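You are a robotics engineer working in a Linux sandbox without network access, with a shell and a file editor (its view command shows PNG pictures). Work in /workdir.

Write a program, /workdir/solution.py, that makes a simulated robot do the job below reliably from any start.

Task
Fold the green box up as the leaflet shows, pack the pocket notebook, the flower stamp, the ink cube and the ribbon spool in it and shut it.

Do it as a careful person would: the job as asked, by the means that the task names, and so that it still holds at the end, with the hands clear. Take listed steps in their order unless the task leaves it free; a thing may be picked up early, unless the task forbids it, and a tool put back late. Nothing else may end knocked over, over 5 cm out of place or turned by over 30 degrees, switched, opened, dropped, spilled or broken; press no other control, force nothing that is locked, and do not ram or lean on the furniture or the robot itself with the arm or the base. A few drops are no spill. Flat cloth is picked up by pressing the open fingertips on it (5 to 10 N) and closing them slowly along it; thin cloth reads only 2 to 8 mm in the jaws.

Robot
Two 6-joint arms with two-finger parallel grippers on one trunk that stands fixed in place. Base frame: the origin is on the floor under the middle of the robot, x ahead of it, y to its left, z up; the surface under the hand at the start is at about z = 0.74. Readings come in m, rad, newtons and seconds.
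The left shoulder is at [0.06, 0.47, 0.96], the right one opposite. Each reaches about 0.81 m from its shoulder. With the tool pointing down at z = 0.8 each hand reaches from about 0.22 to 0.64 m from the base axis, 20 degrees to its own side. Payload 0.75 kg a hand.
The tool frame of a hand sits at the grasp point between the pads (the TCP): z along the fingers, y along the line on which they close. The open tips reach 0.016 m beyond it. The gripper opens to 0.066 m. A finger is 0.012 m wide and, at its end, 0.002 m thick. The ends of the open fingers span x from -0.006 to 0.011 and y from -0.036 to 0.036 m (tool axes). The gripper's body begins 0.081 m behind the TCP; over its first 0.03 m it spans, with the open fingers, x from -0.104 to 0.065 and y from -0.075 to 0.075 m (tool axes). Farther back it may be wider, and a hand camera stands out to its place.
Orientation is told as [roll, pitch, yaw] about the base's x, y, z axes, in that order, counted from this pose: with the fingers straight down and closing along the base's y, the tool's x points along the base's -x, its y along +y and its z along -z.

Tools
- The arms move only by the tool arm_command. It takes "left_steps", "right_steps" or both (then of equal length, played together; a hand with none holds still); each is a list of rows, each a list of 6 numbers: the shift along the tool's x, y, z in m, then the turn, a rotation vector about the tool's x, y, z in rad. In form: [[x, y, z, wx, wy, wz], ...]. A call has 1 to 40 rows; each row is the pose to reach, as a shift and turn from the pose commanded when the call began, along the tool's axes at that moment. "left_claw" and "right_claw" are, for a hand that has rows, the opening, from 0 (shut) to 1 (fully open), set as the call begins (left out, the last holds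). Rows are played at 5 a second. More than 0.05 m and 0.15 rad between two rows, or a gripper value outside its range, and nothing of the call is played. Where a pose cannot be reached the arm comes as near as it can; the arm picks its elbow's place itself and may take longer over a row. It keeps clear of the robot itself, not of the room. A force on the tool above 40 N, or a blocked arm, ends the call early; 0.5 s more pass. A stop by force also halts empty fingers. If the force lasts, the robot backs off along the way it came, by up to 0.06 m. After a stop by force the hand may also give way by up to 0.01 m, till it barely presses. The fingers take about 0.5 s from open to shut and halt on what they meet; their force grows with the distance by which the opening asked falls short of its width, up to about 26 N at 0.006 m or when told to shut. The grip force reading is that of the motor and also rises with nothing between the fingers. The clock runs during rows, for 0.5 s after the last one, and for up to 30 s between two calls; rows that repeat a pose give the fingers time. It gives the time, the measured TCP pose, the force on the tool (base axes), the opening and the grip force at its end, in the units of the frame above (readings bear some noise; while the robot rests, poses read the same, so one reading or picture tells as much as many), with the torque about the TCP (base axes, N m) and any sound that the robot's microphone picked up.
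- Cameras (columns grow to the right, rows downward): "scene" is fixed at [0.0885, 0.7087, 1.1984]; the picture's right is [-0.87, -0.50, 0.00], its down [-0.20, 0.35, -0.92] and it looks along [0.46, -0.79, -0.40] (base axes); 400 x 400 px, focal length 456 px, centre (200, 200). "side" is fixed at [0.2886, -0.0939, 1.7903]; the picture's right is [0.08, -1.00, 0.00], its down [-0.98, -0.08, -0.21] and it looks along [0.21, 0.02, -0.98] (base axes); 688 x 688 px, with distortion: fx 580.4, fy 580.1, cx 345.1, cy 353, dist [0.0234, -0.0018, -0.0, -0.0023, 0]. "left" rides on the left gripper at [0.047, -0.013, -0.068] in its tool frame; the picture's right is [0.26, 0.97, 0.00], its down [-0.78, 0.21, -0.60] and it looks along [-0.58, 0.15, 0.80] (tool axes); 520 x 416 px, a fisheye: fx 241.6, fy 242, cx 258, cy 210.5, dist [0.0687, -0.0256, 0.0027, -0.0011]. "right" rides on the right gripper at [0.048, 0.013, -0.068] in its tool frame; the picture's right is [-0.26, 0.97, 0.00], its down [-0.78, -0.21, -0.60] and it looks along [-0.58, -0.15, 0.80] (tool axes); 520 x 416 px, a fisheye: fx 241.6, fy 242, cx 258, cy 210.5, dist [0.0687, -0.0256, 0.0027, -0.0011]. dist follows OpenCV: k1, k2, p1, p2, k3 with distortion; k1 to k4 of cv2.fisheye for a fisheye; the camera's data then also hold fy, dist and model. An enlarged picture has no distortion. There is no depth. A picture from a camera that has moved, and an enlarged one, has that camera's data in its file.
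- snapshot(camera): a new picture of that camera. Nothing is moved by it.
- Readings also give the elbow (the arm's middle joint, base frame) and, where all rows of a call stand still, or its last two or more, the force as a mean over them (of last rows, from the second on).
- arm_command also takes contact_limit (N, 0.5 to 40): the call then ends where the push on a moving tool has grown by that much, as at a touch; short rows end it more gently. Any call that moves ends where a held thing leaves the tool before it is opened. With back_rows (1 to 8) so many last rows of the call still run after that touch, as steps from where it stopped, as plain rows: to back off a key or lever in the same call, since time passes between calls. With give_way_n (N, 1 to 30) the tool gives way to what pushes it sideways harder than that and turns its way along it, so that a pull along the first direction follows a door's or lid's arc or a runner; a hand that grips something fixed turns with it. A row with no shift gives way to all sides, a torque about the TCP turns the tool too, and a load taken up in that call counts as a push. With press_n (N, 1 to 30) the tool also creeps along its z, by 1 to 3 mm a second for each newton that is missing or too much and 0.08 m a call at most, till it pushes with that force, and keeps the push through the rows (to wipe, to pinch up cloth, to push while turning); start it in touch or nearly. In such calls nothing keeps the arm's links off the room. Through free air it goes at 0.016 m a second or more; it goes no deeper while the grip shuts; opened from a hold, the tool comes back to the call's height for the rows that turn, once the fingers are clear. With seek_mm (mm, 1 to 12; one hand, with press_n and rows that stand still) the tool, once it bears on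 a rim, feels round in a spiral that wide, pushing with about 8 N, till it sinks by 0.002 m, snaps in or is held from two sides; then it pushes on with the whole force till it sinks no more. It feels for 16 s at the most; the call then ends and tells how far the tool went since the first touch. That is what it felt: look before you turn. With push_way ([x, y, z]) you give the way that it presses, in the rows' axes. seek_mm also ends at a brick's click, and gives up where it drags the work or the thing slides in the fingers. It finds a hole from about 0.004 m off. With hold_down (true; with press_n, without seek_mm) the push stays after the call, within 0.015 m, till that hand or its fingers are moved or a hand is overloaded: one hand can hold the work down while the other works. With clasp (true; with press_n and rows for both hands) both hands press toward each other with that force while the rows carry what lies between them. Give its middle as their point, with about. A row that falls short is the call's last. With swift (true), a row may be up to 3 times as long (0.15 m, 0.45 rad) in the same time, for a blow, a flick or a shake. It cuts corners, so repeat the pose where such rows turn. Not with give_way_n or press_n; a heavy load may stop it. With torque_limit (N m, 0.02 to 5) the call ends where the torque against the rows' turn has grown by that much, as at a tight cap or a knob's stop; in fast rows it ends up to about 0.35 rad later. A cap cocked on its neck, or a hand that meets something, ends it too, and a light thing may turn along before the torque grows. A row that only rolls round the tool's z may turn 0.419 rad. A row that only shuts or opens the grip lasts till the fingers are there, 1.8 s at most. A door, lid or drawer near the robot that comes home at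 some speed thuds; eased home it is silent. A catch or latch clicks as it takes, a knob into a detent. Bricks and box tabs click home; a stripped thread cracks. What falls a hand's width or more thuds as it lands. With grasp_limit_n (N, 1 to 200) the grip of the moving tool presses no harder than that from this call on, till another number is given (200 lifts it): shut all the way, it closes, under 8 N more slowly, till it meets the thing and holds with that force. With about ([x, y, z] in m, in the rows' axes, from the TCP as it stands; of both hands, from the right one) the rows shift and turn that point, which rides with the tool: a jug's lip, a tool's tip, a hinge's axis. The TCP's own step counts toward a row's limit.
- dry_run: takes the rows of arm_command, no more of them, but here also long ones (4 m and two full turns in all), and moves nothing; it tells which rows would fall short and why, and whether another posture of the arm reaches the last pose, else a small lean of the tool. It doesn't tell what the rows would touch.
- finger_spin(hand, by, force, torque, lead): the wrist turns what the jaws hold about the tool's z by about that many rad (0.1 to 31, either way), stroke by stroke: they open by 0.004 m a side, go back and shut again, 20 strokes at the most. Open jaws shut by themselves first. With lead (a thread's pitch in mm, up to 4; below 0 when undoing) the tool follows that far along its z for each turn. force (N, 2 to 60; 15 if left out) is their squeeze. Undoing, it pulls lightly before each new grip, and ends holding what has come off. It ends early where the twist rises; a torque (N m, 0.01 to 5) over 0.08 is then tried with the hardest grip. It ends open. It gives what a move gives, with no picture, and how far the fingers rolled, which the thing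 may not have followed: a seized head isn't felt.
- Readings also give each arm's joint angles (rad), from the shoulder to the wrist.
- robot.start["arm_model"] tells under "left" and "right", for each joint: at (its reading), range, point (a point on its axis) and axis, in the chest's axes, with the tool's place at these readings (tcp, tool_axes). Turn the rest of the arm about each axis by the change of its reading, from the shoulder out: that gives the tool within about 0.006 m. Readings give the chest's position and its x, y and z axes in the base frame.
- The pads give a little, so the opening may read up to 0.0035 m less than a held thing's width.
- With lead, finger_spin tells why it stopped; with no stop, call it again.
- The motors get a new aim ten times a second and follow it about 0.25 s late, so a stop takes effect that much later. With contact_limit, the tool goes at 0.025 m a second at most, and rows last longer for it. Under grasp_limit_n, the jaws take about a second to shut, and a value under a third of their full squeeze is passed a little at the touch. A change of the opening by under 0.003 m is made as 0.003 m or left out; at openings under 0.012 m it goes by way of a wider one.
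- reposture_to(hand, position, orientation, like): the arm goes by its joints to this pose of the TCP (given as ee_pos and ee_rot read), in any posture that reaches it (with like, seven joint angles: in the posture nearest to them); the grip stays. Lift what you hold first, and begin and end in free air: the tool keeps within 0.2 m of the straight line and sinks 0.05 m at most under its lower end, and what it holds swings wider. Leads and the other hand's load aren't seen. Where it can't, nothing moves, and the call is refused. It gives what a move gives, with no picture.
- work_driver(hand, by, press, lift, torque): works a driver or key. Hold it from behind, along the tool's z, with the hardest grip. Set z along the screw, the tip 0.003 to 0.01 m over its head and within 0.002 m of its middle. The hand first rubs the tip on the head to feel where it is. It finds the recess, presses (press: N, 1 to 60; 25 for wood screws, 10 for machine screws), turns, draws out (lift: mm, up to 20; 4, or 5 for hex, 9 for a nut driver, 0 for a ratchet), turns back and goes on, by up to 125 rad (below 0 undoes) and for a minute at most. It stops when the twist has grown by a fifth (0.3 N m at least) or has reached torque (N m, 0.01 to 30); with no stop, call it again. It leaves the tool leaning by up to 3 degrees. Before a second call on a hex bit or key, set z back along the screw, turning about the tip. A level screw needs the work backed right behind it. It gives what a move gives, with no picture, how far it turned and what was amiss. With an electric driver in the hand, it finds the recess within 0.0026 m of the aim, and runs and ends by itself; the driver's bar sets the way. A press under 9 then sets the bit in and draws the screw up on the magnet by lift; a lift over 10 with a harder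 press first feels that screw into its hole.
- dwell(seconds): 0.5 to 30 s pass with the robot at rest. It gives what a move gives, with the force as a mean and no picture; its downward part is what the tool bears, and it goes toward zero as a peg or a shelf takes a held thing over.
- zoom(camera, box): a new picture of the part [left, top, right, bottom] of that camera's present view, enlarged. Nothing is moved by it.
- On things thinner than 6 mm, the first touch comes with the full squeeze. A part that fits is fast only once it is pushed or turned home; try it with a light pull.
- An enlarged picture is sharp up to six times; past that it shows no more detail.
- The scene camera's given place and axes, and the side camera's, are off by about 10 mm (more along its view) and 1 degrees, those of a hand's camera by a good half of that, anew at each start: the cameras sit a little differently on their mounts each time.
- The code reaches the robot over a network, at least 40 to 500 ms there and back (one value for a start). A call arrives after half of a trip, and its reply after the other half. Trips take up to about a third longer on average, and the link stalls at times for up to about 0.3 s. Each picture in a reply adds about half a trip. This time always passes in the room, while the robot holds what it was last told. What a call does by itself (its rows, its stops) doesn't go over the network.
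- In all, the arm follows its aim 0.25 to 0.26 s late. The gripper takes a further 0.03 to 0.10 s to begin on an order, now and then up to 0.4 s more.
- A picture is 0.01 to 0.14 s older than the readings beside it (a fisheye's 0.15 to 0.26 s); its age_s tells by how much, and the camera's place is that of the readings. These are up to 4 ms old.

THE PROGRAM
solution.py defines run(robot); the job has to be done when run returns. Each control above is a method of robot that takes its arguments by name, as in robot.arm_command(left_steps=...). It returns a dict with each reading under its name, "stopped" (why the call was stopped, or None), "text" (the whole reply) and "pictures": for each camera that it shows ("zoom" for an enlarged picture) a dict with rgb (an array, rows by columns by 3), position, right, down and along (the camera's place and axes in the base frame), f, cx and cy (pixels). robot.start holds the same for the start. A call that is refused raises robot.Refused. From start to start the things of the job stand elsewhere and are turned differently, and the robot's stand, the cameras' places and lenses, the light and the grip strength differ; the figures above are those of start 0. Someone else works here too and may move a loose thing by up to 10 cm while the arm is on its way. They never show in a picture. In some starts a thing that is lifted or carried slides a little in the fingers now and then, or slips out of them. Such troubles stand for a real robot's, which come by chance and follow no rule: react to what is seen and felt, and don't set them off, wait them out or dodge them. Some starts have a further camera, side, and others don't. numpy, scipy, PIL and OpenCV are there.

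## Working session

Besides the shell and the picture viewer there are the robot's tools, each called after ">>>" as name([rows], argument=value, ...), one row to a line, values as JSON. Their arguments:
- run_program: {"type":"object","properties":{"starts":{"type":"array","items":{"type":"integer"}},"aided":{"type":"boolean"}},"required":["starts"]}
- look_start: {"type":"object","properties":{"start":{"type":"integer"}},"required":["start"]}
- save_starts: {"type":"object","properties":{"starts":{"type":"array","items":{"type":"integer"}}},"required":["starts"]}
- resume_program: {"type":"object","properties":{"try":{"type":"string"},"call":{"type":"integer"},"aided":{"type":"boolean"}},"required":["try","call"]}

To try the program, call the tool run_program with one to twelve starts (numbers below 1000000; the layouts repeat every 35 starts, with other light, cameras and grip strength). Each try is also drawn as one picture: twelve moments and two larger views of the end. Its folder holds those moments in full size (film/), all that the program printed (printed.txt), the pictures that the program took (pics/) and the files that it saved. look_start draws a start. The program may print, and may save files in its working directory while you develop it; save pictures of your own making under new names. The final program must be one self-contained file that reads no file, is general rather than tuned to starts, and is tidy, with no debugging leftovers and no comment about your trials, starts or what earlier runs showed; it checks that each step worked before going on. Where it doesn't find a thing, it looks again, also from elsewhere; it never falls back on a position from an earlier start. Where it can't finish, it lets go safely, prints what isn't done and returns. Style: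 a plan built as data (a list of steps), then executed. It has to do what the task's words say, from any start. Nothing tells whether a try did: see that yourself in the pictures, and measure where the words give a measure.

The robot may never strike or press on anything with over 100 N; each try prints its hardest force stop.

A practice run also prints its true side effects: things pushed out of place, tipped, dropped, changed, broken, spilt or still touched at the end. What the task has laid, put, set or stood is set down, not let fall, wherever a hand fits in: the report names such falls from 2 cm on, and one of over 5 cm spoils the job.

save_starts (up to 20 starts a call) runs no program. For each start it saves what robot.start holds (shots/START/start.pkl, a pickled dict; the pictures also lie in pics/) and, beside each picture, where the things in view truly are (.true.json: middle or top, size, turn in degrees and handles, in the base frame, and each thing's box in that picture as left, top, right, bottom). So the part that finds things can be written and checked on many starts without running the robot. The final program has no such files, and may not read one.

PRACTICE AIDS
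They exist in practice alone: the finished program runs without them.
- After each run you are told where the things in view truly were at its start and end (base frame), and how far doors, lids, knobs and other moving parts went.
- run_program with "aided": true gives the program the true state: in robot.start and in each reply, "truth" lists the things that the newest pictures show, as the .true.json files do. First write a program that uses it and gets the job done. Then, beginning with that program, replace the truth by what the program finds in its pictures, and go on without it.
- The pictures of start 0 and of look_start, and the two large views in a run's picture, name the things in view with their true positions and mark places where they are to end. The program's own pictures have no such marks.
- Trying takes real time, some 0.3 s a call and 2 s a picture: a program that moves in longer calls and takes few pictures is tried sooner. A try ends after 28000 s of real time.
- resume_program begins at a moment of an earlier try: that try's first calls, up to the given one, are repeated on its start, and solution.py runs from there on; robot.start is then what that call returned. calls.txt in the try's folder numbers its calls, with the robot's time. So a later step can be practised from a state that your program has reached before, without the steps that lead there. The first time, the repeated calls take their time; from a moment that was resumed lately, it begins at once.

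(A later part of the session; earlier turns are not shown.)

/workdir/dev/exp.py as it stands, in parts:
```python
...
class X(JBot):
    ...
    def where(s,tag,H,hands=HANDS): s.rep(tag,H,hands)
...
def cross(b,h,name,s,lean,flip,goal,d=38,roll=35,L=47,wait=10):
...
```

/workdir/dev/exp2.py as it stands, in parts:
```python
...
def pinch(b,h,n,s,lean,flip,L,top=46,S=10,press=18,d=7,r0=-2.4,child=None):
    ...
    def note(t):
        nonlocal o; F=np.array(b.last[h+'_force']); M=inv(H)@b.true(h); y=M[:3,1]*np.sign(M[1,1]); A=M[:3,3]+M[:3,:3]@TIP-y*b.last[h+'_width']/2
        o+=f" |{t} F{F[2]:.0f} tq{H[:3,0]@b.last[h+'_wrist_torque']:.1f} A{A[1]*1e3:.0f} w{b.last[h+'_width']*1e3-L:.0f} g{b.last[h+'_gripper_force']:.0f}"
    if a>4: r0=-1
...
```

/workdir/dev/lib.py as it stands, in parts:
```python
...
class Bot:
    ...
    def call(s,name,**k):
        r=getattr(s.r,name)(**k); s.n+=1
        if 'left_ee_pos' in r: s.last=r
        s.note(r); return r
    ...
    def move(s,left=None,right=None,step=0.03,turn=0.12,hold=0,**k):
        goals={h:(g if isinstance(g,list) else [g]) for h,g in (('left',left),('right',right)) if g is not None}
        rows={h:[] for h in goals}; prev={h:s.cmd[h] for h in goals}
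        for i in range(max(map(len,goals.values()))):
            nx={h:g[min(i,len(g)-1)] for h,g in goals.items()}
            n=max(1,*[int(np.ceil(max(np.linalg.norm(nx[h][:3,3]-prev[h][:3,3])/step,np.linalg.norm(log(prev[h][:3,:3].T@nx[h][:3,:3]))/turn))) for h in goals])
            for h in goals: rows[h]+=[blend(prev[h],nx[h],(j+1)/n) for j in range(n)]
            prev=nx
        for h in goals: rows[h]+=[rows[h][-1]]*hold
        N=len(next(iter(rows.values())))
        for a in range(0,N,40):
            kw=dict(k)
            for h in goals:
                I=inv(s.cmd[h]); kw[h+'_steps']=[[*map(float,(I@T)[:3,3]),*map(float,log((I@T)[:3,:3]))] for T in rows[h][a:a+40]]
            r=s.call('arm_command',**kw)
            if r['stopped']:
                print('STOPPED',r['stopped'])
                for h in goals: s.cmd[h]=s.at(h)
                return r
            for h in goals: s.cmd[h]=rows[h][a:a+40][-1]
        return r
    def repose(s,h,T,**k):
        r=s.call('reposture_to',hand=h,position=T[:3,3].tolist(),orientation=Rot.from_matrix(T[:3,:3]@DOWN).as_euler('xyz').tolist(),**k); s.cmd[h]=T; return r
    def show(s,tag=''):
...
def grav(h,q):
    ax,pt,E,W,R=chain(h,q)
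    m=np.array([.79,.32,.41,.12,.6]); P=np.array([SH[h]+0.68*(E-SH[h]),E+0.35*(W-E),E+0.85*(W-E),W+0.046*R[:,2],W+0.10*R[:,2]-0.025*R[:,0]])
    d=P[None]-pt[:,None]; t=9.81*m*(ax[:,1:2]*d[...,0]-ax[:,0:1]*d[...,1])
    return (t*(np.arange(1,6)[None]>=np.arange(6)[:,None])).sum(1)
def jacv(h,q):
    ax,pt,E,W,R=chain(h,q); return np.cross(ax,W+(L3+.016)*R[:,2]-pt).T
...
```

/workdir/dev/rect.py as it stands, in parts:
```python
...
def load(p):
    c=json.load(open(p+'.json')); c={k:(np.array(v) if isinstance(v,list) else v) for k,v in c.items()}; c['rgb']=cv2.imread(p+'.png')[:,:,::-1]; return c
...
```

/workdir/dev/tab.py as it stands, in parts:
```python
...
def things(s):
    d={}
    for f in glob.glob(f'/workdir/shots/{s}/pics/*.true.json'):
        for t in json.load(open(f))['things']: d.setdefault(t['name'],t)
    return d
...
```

View /workdir/dev/m.png

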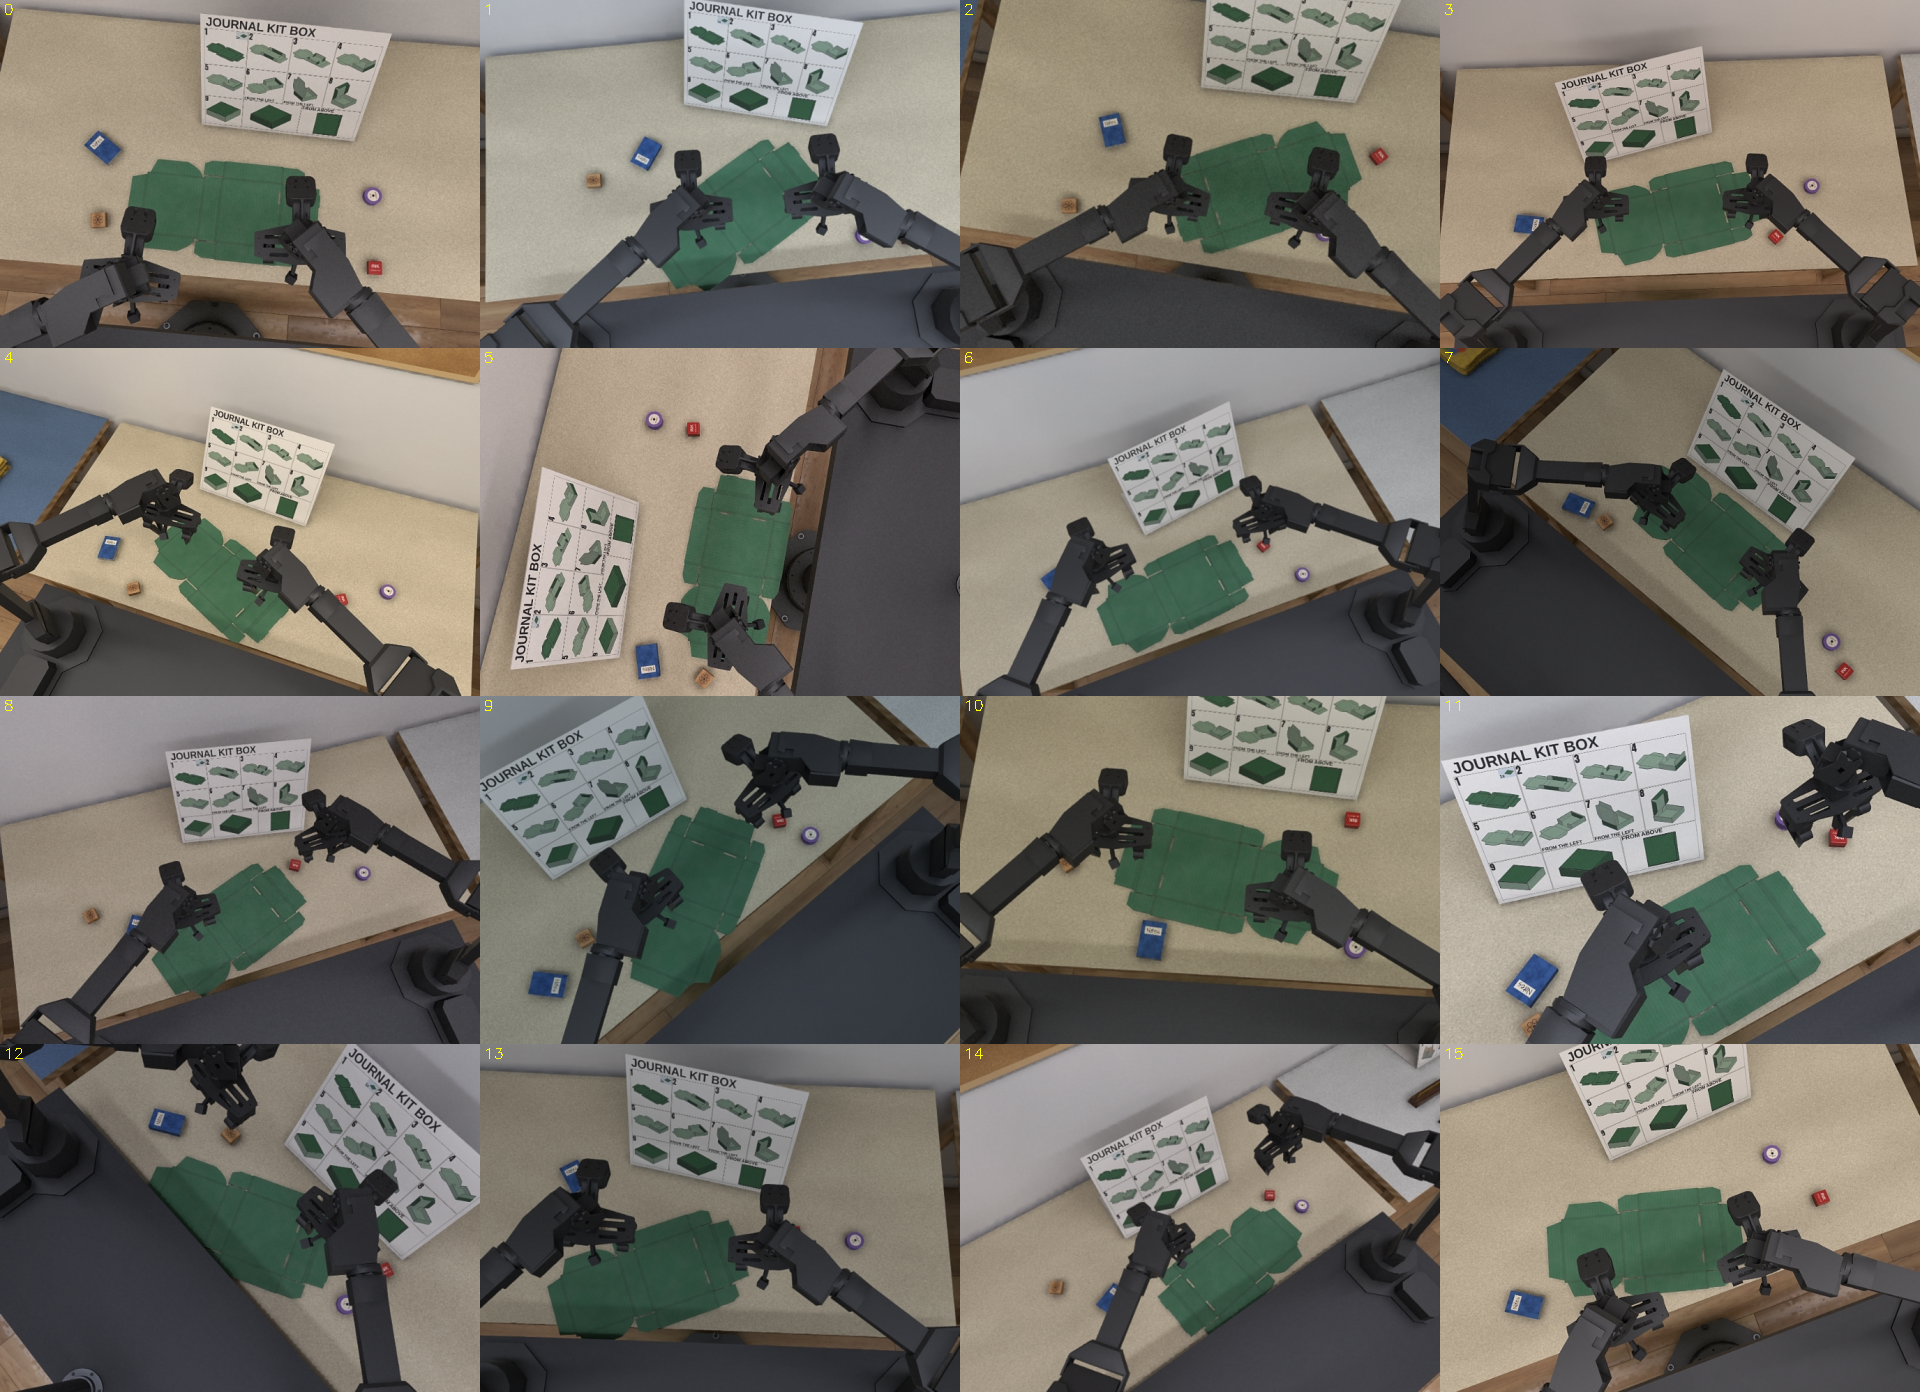

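```bash
mkdir -p /workdir/src && cd /workdir/src && cat > a_core.py <<'E'
"""Folds the mailer box as its leaflet shows, packs the four things and shuts the lid.

Lengths are in mm and angles in degrees, except joint angles (rad) and what goes to the robot.
"""
import copy
import itertools
from collections import namedtuple

import cv2
import numpy as np
from scipy.ndimage import map_coordinates
from scipy.optimize import least_squares
from scipy.spatial.transform import Rotation


class Trouble(Exception):
    """A step did not do what it should."""


# ---------------------------------------------------------------- geometry

X, Y, Z = np.eye(3)


def sin(angle):
    return np.sin(np.radians(angle))


def cos(angle):
    return np.cos(np.radians(angle))


def unit(v):
    return v / (np.linalg.norm(v, axis=-1, keepdims=True) + 1e-12)


def pose(place, axes=np.eye(3)):
    T = np.zeros(np.shape(place)[:-1] + (4, 4))
    T[..., :3, :3], T[..., :3, 3], T[..., 3, 3] = axes, place, 1
    return T


def shift(x, y, z):
    return pose(np.array([x, y, z], float))


def about(axis, rad):
    """Rotation matrices about the x, y or z axis (0, 1, 2)."""
    i, j = (axis + 1) % 3, (axis + 2) % 3
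    R = np.zeros(np.shape(rad) + (3, 3))
    R[..., axis, axis] = 1
    R[..., i, i] = R[..., j, j] = np.cos(rad)
    R[..., j, i] = np.sin(rad)
    R[..., i, j] = -R[..., j, i]
    return R


def turn(axis, angle):
    return pose(np.zeros(3), about(axis, np.radians(angle)))


def nudge(x):
    """The pose of a shift and a rotation vector."""
    return pose(x[:3], Rotation.from_rotvec(x[3:]).as_matrix())


def apart(A, B):
    """The shift and rotation vector that lead from A to B, in A's axes."""
    D = inverse(A) @ B
    return np.r_[D[:3, 3], Rotation.from_matrix(D[:3, :3]).as_rotvec()]


def inverse(T):
    return pose(-T[:3, :3].T @ T[:3, 3], T[:3, :3].T)


def carry(T, points):
    return np.asarray(points, float) @ T[:3, :3].T + T[:3, 3]


def raised(T, height):
    return shift(0, 0, height) @ T


def heading(T):
    return np.degrees(np.arctan2(T[1, 0], T[0, 0]))


def wrap(angle, period=360):
    return (angle + period / 2) % period - period / 2


def parts(A, B, step, swing):
    d = apart(A, B)
    return max(1, int(np.ceil(max(np.linalg.norm(d[:3]) / step, np.degrees(np.linalg.norm(d[3:])) / swing))))


def line(A, B, count):
    d = apart(A, B)
    return [A @ nudge(d * (i + 1) / count) for i in range(count)]


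# ---------------------------------------------------------------- arms

DOWN = np.diag([-1.0, 1, -1, 1])
TIP = np.array([3.5, 0, 16])
OPEN = 66.0
UPPER, BEND, FOREARM, WRIST = np.hypot(60, 300), np.arctan2(60, 300), 300.0, 199.7
LOW = np.array([-3.054, -1.815, 0.035, -3.054, -1.8326, -3.054])
HIGH = np.array([3.054, 1.2217, 3.1067, 3.054, 2.199, 3.054])
LINK_MASS = np.array([0.79, 0.32, 0.41, 0.12, 0.6])
SOFT = np.array([8, 4, 4, 23, 9, 20]) * 1e-3
SAG = np.array([0, 2.7, 1.3, 23, 9, 20]) * 1e-3
STICK = np.array([1.2, 1.0, 7, 2.7, 3.3, 2.2]) * 1e-3
STICK_LOADED = np.array([0, 1.7, 0, 0, 0, 0]) * 1e-3
FINGER_BALLS = np.array([(0, 2, -5, 5), (-1, 6, -21, 10), (-3, 10, -38, 16), (-3, 14, -58, 22), (-3, 15, -82, 24)])
BODY_BALLS = np.array([(9, y, -110, 27) for y in (-58, -30, 0, 30, 58)]
                      + [(-3, 0, -134, 36), (-3, 0, -176, 32), (-3, 0, -216, 42), (-88, 0, -108, 33),
                         (-58, 0, -126, 26), (57, 13, -92, 18), (39, 13, -104, 14)])
FINGERS = 2 * len(FINGER_BALLS)


def tool_reading(reply, name):
    axes = Rotation.from_euler("xyz", reply[name + "_ee_rot"]).as_matrix()
    return pose(1000 * np.array(reply[name + "_ee_pos"]), axes) @ DOWN


class Hand:
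    """One arm. Its poses are those of the point between the fingertips' ends."""

    def __init__(self, name, reply):
        self.name = name
        self.sign = 1 if name == "right" else -1
        self.shoulder = np.array([60.0, -470 * self.sign, 960])
        self.offsets, self.base, self.tip = np.zeros(6), np.eye(4), pose(TIP)
        self.take(reply)
        self.reset(self.read, self.reading)

    def take(self, reply):
        self.reading = tool_reading(reply, self.name)
        self.read = self.solve_as_read(self.reading)
        self.width = 1000 * reply[self.name + "_width"]
        self.squeeze = reply[self.name + "_gripper_force"]
        self.force = np.array(reply[self.name + "_force"])

    def reset(self, goal, sent):
        self.goal, self.sent = goal, sent
        self.way, self.trim, self.push = np.zeros(6), np.zeros(6), np.zeros(3)

    def links(self, q):
        swing = about(2, self.sign * q[..., 0])
        fore = swing @ about(1, q[..., 1] + q[..., 2])
        roll = fore @ about(2, self.sign * q[..., 3])
        tool = roll @ about(1, q[..., 4]) @ about(2, self.sign * q[..., 5])
        elbow = self.shoulder + UPPER * (swing @ about(1, q[..., 1] + BEND))[..., 2]
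        return swing, fore, roll, tool, elbow, elbow + FOREARM * fore[..., 2]

    def as_read(self, q):
        *_, tool, _, wrist = self.links(q)
        return pose(wrist + WRIST * tool[..., 2], tool)

    def solve_as_read(self, T):
        d = T[..., :3, 3] - WRIST * T[..., :3, 2] - self.shoulder
        c = np.clip(((d * d).sum(-1) - UPPER ** 2 - FOREARM ** 2) / (2 * UPPER * FOREARM), -1, 1)
        elbow, swing = np.arccos(c), np.arctan2(d[..., 1], d[..., 0])
        up = (np.arctan2(np.hypot(d[..., 0], d[..., 1]), d[..., 2])
              - np.arctan2(FOREARM * np.sin(elbow), UPPER + FOREARM * c))
        M = np.swapaxes(about(2, swing) @ about(1, up + elbow), -1, -2) @ T[..., :3, :3]
        return np.stack([self.sign * swing, up - BEND, elbow + BEND,
                         self.sign * np.arctan2(M[..., 1, 2], M[..., 0, 2]), np.arccos(np.clip(M[..., 2, 2], -1, 1)),
                         self.sign * np.arctan2(M[..., 2, 1], -M[..., 2, 0])], -1)

    def at(self, q=None):
        return self.base @ self.as_read((self.read if q is None else q) + self.offsets) @ self.tip

    def solve(self, T):
        return self.solve_as_read(inverse(self.base) @ T @ inverse(self.tip)) - self.offsets

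    @staticmethod
    def margin(q):
        """How far the postures along a path keep from limits, a stretched elbow and a straight wrist."""
        room = np.minimum(np.minimum(q - LOW, HIGH - q).min(-1), np.minimum(q[..., 4] - 0.2, 0.7 * (q[..., 2] - 0.5)))
        jumps = np.abs(np.diff(q, axis=-2)).max(axis=(-1, -2), initial=0) > 2.5
        return np.where(jumps, -1, room.min(-1))

    def mechanics(self, q):
        """The joint torques of the arm's weight (N m) and the fingertip's motion per joint (m/rad)."""
        swing, fore, roll, tool, elbow, wrist = self.links(q)
        axes = np.array([self.sign * Z, swing[:, 1], swing[:, 1], self.sign * fore[:, 2], roll[:, 1],
                         self.sign * tool[:, 2]])
        pivots = np.array([self.shoulder, self.shoulder, elbow, wrist, wrist, wrist])
        masses = np.array([0.32 * self.shoulder + 0.68 * elbow, 0.65 * elbow + 0.35 * wrist,
                           0.15 * elbow + 0.85 * wrist, wrist + tool @ [0, 0, 46], wrist + tool @ [-25, 0, 100]])
        levers = (np.cross(masses - pivots[:, None], -Z) * axes[:, None]).sum(-1) / 1000
        weight = (9.81 * LINK_MASS * levers * (np.arange(1, 6) >= np.arange(6)[:, None])).sum(1)
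        return weight, np.cross(axes, wrist + (WRIST + TIP[2]) * tool[:, 2] - pivots) / 1000

    def aim(self, q, push):
        """The command that brings the soft joints to q, against weight and friction, pushing with push."""
        weight, motion = self.mechanics(q)
        self.way, self.goal = np.clip(self.way + (q - self.goal) / 0.003, -1, 1), q
        friction = (STICK + STICK_LOADED * np.abs(weight)) * self.way
        return self.as_read(q - SAG * weight + friction + self.trim + SOFT * (motion @ push))

    def balls(self, q, width):
        """Spheres that enclose the fingers, the gripper and the forearm: centres and radii."""
        own = np.concatenate([FINGER_BALLS * [1, side, 1, 1] + [0, side * width / 2, 0, 0] for side in (-1, 1)]
                             + [BODY_BALLS * [1, self.sign, 1, 1]])
        T = self.at(q)
        *_, elbow, wrist = self.links(q + self.offsets)
        share = np.linspace(0.17, 1, 6)[:, None]
        centres = [own[:, :3] @ np.swapaxes(T[..., :3, :3], -1, -2) + T[..., None, :3, 3],
                   wrist[..., None, :] * (1 - share) + elbow[..., None, :] * share]
        return np.concatenate(centres, -2), np.r_[own[:, 3], [45] * 6]


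class Rig:
    """Moves the two arms."""

    def __init__(self, robot):
        self.robot = robot
        self.hands = self.left, self.right = [Hand(name, robot.start) for name in ("left", "right")]

    def other(self, hand):
        return self.left if hand is self.right else self.right

    def call(self, control, **arguments):
        try:
            reply = getattr(self.robot, control)(**arguments)
        except self.robot.Refused as refusal:
            raise Trouble(f"{control} was refused: {refusal}")
        if "left_ee_pos" in reply:
            for hand in self.hands:
                hand.take(reply)
        return reply

    def wait(self, seconds):
        self.call("dwell", seconds=seconds)

    def anchor(self, hand, q=None):
        """Gives the arm an absolute command, from which later rows are counted."""
        q = hand.goal if q is None else q
        T = hand.as_read(q - SAG * hand.mechanics(q)[0])
        self.call("reposture_to", hand=hand.name, position=(T[:3, 3] / 1000).tolist(),
                  orientation=Rotation.from_matrix((T @ DOWN)[:3, :3]).as_euler("xyz").tolist())
        hand.reset(q, T)

    def play(self, postures, pushes=None, widths=None, **options):
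        """Plays equally long lists of postures; a new push sets in over the first three."""
        rows = {hand: [] for hand in postures}
        first = {hand: hand.push for hand in postures}
        for hand, push in (pushes or {}).items():
            hand.push = np.array(push, float)
        count = len(next(iter(postures.values())))
        for i in range(count):
            share = min(1, (i + 1) / min(count, 3))
            ends = {hand: (rows[hand][-1] if i else hand.sent,
                           hand.aim(postures[hand][i], first[hand] + share * (hand.push - first[hand])))
                    for hand in postures}
            pieces = max(parts(*pair, 48, 8.4) for pair in ends.values())
            for hand, pair in ends.items():
                rows[hand] += line(*pair, pieces)
        for hand, width in (widths or {}).items():
            options[hand.name + "_claw"] = float(np.clip(width / OPEN, 0, 1))
        for i in range(0, len(next(iter(rows.values()))), 40):
            for hand, poses in rows.items():
                options[hand.name + "_steps"] = [(apart(hand.sent, T) / [1e3, 1e3, 1e3, 1, 1, 1]).tolist()
                                                 for T in poses[i:i + 40]]
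                hand.sent = poses[i:i + 40][-1]
            reply = self.call("arm_command", **options)
            if reply["stopped"]:
                for hand in rows:
                    hand.reset(hand.read, hand.reading)
                raise Trouble(f"the arm stopped: {reply['stopped']}")

    def move_both(self, paths, pushes=None, widths=None, step=12, swing=4, hold=0, **options):
        """Takes each hand along straight lines through its poses, at step mm and swing degrees a row."""
        postures = {hand: [] for hand in paths}
        last = {hand: hand.at(hand.goal) for hand in paths}
        for poses in zip(*paths.values()):
            count = max(parts(last[hand], T, step, swing) for hand, T in zip(paths, poses))
            for hand, T in zip(paths, poses):
                postures[hand] += list(hand.solve(np.array(line(last[hand], T, count))))
                last[hand] = T
        for hand in paths:
            postures[hand] += postures[hand][-1:] * hold
            if hand.margin(np.array([hand.goal] + postures[hand])[1:]) < -0.06:
                raise Trouble(f"the {hand.name} arm cannot follow its path")
        self.play(postures, pushes, widths, **options)

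    def move(self, hand, *poses, push=None, width=None, **options):
        self.move_both({hand: poses}, None if push is None else {hand: push},
                       None if width is None else {hand: width}, **options)

    def stay(self, hand, rows, **options):
        self.move(hand, hand.at(hand.goal), hold=rows - 1, **options)

    def correct(self, hand, gain=0.7):
        """Learns from the readings how much the next commands must lead; returns the miss in mm."""
        miss = hand.goal - hand.read
        hand.way = np.where(np.abs(miss) > 0.002, np.sign(miss), hand.way)
        hand.trim = np.clip(hand.trim + gain * miss * (np.abs(miss) > 0.001), -0.008 / SOFT.min() * SOFT - 0.03,
                            0.008 / SOFT.min() * SOFT + 0.03)
        return self.miss(hand)

    @staticmethod
    def miss(hand):
        return np.linalg.norm(hand.at()[:3, 3] - hand.at(hand.goal)[:3, 3])

    def settle(self, hand, tries=3, within=1.2):
        for _ in range(tries):
            if self.miss(hand) < within:
                break
            self.correct(hand)
            self.stay(hand, 2)

    def ease(self, hand, *poses, **options):
        """A move that takes all push off the hand."""
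        hand.trim = np.zeros(6)
        self.move(hand, *poses, push=np.zeros(3), **options)
E
cat > b_box.py <<'E'


# ---------------------------------------------------------------- the box

CARD = 3.0
Panel = namedtuple("Panel", "parent hinge outward outline")
Block = namedtuple("Block", "name frame low high")


def symmetric(*half):
    return [*half, *[(-x, y) for x, y in reversed(half)]]


def both_sides(name, parent, hinge, outward, outline):
    """A panel on the right of the blank and its mirror image on the left."""
    mirror = np.array([-1, 1])
    return {name.format("right"): Panel(parent.format("right"), hinge, outward, np.array(outline)),
            name.format("left"): Panel(parent.format("left"), hinge * mirror, outward * mirror,
                                       np.array(outline)[::-1] * mirror)}


def across(name, parent, y, *half):
    return {name: Panel(parent, (0, y), (0, np.sign(y)), np.array(symmetric(*half)))}


# Outlines and creases as they lie in the flat blank: origin in the middle of the base, y toward the lid.
PANELS = {
    "base": Panel(None, (0, 0), (0, 1), np.array(symmetric((86.5, -81.6), (86.5, 81.6)))),
    **both_sides("{} side", "base", (86.5, 0), (1, 0), [(86.5, -78.3), (133.5, -78.3), (133.5, 78.3), (86.5, 78.3)]),
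    **both_sides("{} front ear", "{} side", (110.8, -78.3), (0, -1),
                 [(89.8, -137.8), (121.3, -137.8), (131.8, -118), (131.8, -78.3), (89.8, -78.3)]),
    **both_sides("{} back ear", "{} side", (110.8, 78.3), (0, 1),
                 [(89.8, 78.3), (131.8, 78.3), (131.8, 113), (121.3, 132.5), (89.8, 132.5)]),
    **across("front wall", "base", -81.6, (88, -128.6), (88, -81.6)),
    **across("wall top", "front wall", -128.6, (83.5, -135.2), (83.5, -128.6)),
    **across("inner wall", "wall top", -135.2, (30, -180), (32, -182.8), (63, -182.8), (65, -180), (80.7, -180),
             (83.5, -135.2)),
    **across("back wall", "base", 81.6, (86.5, 81.6), (86.5, 128.6)),
    **across("lid", "back wall", 128.6, (82.1, 128.6), (82.1, 281.7)),
    **both_sides("{} lid wing", "lid", (82.1, 205), (1, 0),
                 [(82.1, 135), (89.5, 136.7), (97.3, 141.5), (105.4, 150.2), (113.5, 163), (121.3, 178),
                  (121.3, 260), (82.1, 275.3)]),
    **across("lid flap", "lid", 281.7, (77, 281.7), (65.7, 320.5)),
}
CREASED = [name for name in PANELS if name != "base"]
# A crease's frame has x along the crease, y out along the unfolded panel and z out of the inner face.
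CREASE = {name: pose(np.r_[p.hinge, 0], np.stack([np.cross([*p.outward, 0], Z), [*p.outward, 0], Z], 1))
          for name, p in PANELS.items()}
OUTLINE = {name: carry(inverse(CREASE[name]), np.c_[p.outline, np.zeros(len(p.outline))]) for name, p in PANELS.items()}
LENGTH = {name: outline[:, 1].max() for name, outline in OUTLINE.items()}
BREADTH = {name: np.ptp(outline[:, 0]) for name, outline in OUTLINE.items()}


class Box:
    """Where the box stands and how far each crease is folded."""

    def __init__(self, place):
        self.place = place
        self.angle = dict.fromkeys(PANELS, 0.0)

    def folded(self, angles):
        box = copy.deepcopy(self)
        box.angle.update(angles)
        return box

    def crease(self, name):
        parent = PANELS[name].parent
        return self.place if parent is None else self.panel(parent) @ inverse(CREASE[parent]) @ CREASE[name]

    def panel(self, name):
        return self.crease(name) @ turn(0, self.angle[name])

    def blocks(self):
        return [Block(name, self.panel(name), outline.min(0) - Z * CARD / 2, outline.max(0) + Z * CARD / 2)
                for name, outline in OUTLINE.items()]
E
cat > d_plan.py <<'E'


# ---------------------------------------------------------------- choosing postures and paths

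PLATFORM = Block("platform", np.eye(4), np.array([-500, -700, 0]), np.array([180, 700, 835]))
LEANS = (-25, -15, -8, 0, 8, 15, 25)
Choice = namedtuple("Choice", "score hand options postures")


def finger_shape():
    back = np.repeat(np.arange(0, 60, 1.0), 8)
    across_share, outer = np.resize(np.linspace(0, 1, 4), len(back)), np.resize([0] * 4 + [1] * 4, len(back))
    return np.stack([(1 - across_share) * (-4.75 - 0.35 * back) + across_share * (4.8 + 0.215 * back),
                     np.where(outer, 2.7 + 0.398 * back, 0.095 * back), -back], 1)


FINGER = finger_shape()
SHUT_FINGERS = np.r_[FINGER, FINGER * [1, -1, 1]]


def jaws(crease, along, lean, flip):
    """Poses whose jaws close across a crease: the inner fingertip out from and above it, the hand rolled inward."""
    def at(out, up, roll=0, width=0):
        return (crease @ shift(along, out, up) @ turn(0, roll) @ turn(1, lean)
                @ shift(-4.8 * np.sign(lean), width / 2, 0) @ turn(0, 180) @ turn(2, 180 * flip))
    return at


def leaning(hand, place, lean, spin, bearing=0):
    """A downward pose at place whose fingers point away from the shoulder by lean."""
    d = place - hand.shoulder
    return pose(place) @ turn(2, np.degrees(np.arctan2(d[1], d[0])) + bearing) @ turn(1, -lean) @ DOWN @ turn(2, spin)


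def touching(panel, name, along, out, axes, face=-1):
    """The pose in which shut fingers just touch a panel's outer face (or its inner one: face 1)."""
    T = pose(carry(panel, [along, out, 0]), axes[:3, :3])
    points = carry(inverse(panel) @ T, SHUT_FINGERS)
    over = (np.abs(points[:, 0]) < BREADTH[name] / 2) & (points[:, 1] < LENGTH[name])
    return pose(face * panel[:3, 2] * ((-face * points[over, 2]).max() + CARD / 2)) @ T


def block_gap(block, centres, radii):
    local = carry(inverse(block.frame), centres)
    return (np.linalg.norm(local - np.clip(local, block.low, block.high), axis=-1) - radii).min(-1)


def ball_gap(a, b):
    (pa, ra), (pb, rb) = a, b
    square = (pa * pa).sum(-1)[..., None] + (pb * pb).sum(-1)[..., None, :] - 2 * pa @ np.swapaxes(pb, -1, -2)
    return (np.sqrt(np.maximum(square, 0)) - ra[:, None] - rb).min(axis=(-1, -2))


class Planner(Rig):
    """Keeps the arms off the room, the work and each other."""

    def __init__(self, robot):
        super().__init__(robot)
        self.table, self.box, self.leaflet, self.things = 740.0, None, None, {}

    def obstacles(self, box=None):
        box = box or self.box
        return [PLATFORM, *filter(None, [self.leaflet]), *self.things.values(), *(box.blocks() if box else [])]

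    def clearance(self, hand, q, width, touch=None, box=None, other=True):
        """The free room round the hand in each posture. The fingers may touch the table and what touch names."""
        centres, radii = hand.balls(q, width)
        body = centres[..., FINGERS:, :], radii[FINGERS:]
        part = (centres, radii) if touch is None else body
        room = (part[0][..., 2] - part[1]).min(-1) - self.table
        for block in self.obstacles(box):
            if touch is None or block.name not in touch:
                room = np.minimum(room, block_gap(block, centres, radii) + (0 if touch is None else 8))
            else:
                room = np.minimum(room, block_gap(block, *body))
        if other:
            second = self.other(hand)
            room = np.minimum(room, ball_gap((centres, radii), second.balls(second.goal, second.width)))
        return room

    def choices(self, hands, path, width, touch, cost=None, box=None, other=True, **options):
        """Rates path(hand, **options) for every mix of the options; the best comes first."""
        mixes = [dict(zip(options, values)) for values in itertools.product(*options.values())]
        found = []
        for hand in hands:
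            q = hand.solve(np.array([path(hand, **mix) for mix in mixes]))
            margin = hand.margin(q)
            fit = np.flatnonzero(margin > 0)
            if len(fit):
                room = self.clearance(hand, q[fit], width, touch, box, other).min(-1)
                found += [Choice(min(margin[i] / 0.25, free / 20, 1) - (cost(**mixes[i]) if cost else 0),
                                 hand, mixes[i], q[i]) for i, free in zip(fit, room) if free > -5]
        if not found:
            raise Trouble("no posture reaches the work")
        return sorted(found, key=lambda choice: -choice.score)

    def route(self, hand, q, width):
        """A path by the joints to posture q, lifted as far as it has to be."""
        lift = np.array([0, -1, 0, 0, 1, 0])

        def above(posture, height):
            steps = posture + np.arange(0, 0.9, 0.02)[:, None] * lift
            steps = np.clip(steps, LOW + 0.03, HIGH - 0.03)
            return steps[np.argmin(np.abs(hand.at(steps)[:, 2, 3] - height))]

        def rows(*stops):
            return np.concatenate([np.linspace(a, b, int(np.abs((b - a) * [1.2, 1.2, 1, 1, 1, 0.7]).max() / 0.08) + 2)[1:]
                                   for a, b in zip(stops, stops[1:])])

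        routes = [rows(hand.goal, q)]
        for between, height in itertools.product(([], [self.rest(hand)]), (90, 130, 180, 240, 300)):
            routes.append(rows(hand.goal, *[above(p, self.table + height) for p in (hand.goal, *between, q)], q))
        wanted = min(25, self.clearance(hand, np.array([hand.goal, q]), width).min() - 1)
        rooms = []
        for postures in routes:
            rooms.append(self.clearance(hand, postures, width).min())
            if rooms[-1] >= wanted:
                break
        if max(rooms) < min(0, wanted):
            raise Trouble(f"no free way for the {hand.name} hand")
        return list(routes[np.argmax(rooms)])

    def travel(self, hand, T, width=None):
        q = hand.solve(T) if np.ndim(T) == 2 else T
        hand.trim = np.zeros(6)
        self.play({hand: self.route(hand, q, max(hand.width, width or 0))}, {hand: np.zeros(3)},
                  None if width is None else {hand: width})

    @staticmethod
    def rest(hand):
        return np.array([-0.25, -0.25, 1.6, 0, 1.5, 0])

    def park(self, *hands):
        for hand in hands or self.hands:
            if np.abs(hand.goal - self.rest(hand)).max() > 0.02:
                self.travel(hand, self.rest(hand))
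                self.anchor(hand)
E
cd /workdir; python3 - <<'E'
import pickle,numpy as np
src=''.join(open(f'/workdir/src/{f}').read() for f in ('a_core.py','b_box.py','d_plan.py'))
exec(src)
st=pickle.load(open('shots/0/start.pkl','rb'))
for n in ('left','right'):
    h=Hand(n,st); print(h.read,st[n+'_joint angles'],h.as_read(h.read)[:3,3],h.reading[:3,3]); print(h.at(Planner.rest(h)).round(2), h.mechanics(h.read)[0])
import sys; sys.path.insert(0,'dev'); import lib
print(lib.grav('right',h.read), lib.jacv('right',h.read).T-h.mechanics(h.read)[1])
print(LENGTH,BREADTH)
E
```

```text
[1.06711289e+00 3.51551661e-01 1.10373533e+00 6.78606861e-05
 1.70466291e+00 1.06204932e+00] [1.066, 0.353, 0.0, 1.101, 0.0, 1.705, 1.061] [ 279.1   72.4 1055.9] [ 279.1   72.4 1055.9]
[[-9.30000e-01 -2.50000e-01  2.80000e-01  3.84860e+02]
 [-2.40000e-01  9.70000e-01  7.00000e-02  5.52950e+02]
 [-2.90000e-01  0.00000e+00 -9.60000e-01  1.12362e+03]
 [ 0.00000e+00  0.00000e+00  0.00000e+00  1.00000e+00]] [ 0.00000000e+00  6.62295487e+00  3.51092484e+00  1.27614286e-01
  5.98637535e-02 -2.35420420e-03]
[7.24413495e-01 1.85067122e-01 1.42660987e+00 3.85063268e-04
 1.54553127e+00 7.19340761e-01] [0.724, 0.187, 0.0, 1.424, 0.0, 1.546, 0.719] [ 367.6 -197.7 1031.9] [ 367.6 -197.7 1031.9]
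[[-9.30000e-01  2.50000e-01  2.80000e-01  3.84860e+02]
 [ 2.40000e-01  9.70000e-01 -7.00000e-02 -5.52950e+02]
 [-2.90000e-01  0.00000e+00 -9.60000e-01  1.12362e+03]
 [ 0.00000e+00  0.00000e+00  0.00000e+00  1.00000e+00]] [ 0.00000000e+00  5.79780779e+00  3.57194940e+00  9.66283514e-02
  1.00642108e-01 -1.47136953e-03]
[ 0.      5.7978  3.5719  0.0966  0.1006 -0.0015] [[ 0.  0.  0.]
 [-0. -0. -0.]
 [ 0.  0. -0.]
 [ 0. -0. -0.]
 [ 0.  0. -0.]
 [ 0. -0.  0.]]
{'base': np.float64(81.6), 'right side': np.float64(47.0), 'left side': np.float64(47.0), 'right front ear': np.float64(59.500000000000014), 'left front ear': np.float64(59.500000000000014), 'right back ear': np.float64(54.2), 'left back ear': np.float64(54.2), 'front wall': np.float64(47.0), 'wall top': np.float64(6.599999999999994), 'inner wall': np.float64(47.60000000000002), 'back wall': np.float64(47.0), 'lid': np.float64(153.1), 'right lid wing': np.float64(39.2), 'left lid wing': np.float64(39.2), 'lid flap': np.float64(38.80000000000001)} {'base': np.float64(173.0), 'right side': np.float64(156.6), 'left side': np.float64(156.6), 'right front ear': np.float64(42.000000000000014), 'left front ear': np.float64(42.000000000000014), 'right back ear': np.float64(42.000000000000014), 'left back ear': np.float64(42.000000000000014), 'front wall': np.float64(176.0), 'wall top': np.float64(167.0), 'inner wall': np.float64(167.0), 'back wall': np.float64(173.0), 'lid': np.float64(164.2), 'right lid wing': np.float64(140.3), 'left lid wing': np.float64(140.3), 'lid flap': np.float64(154.0)}
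```

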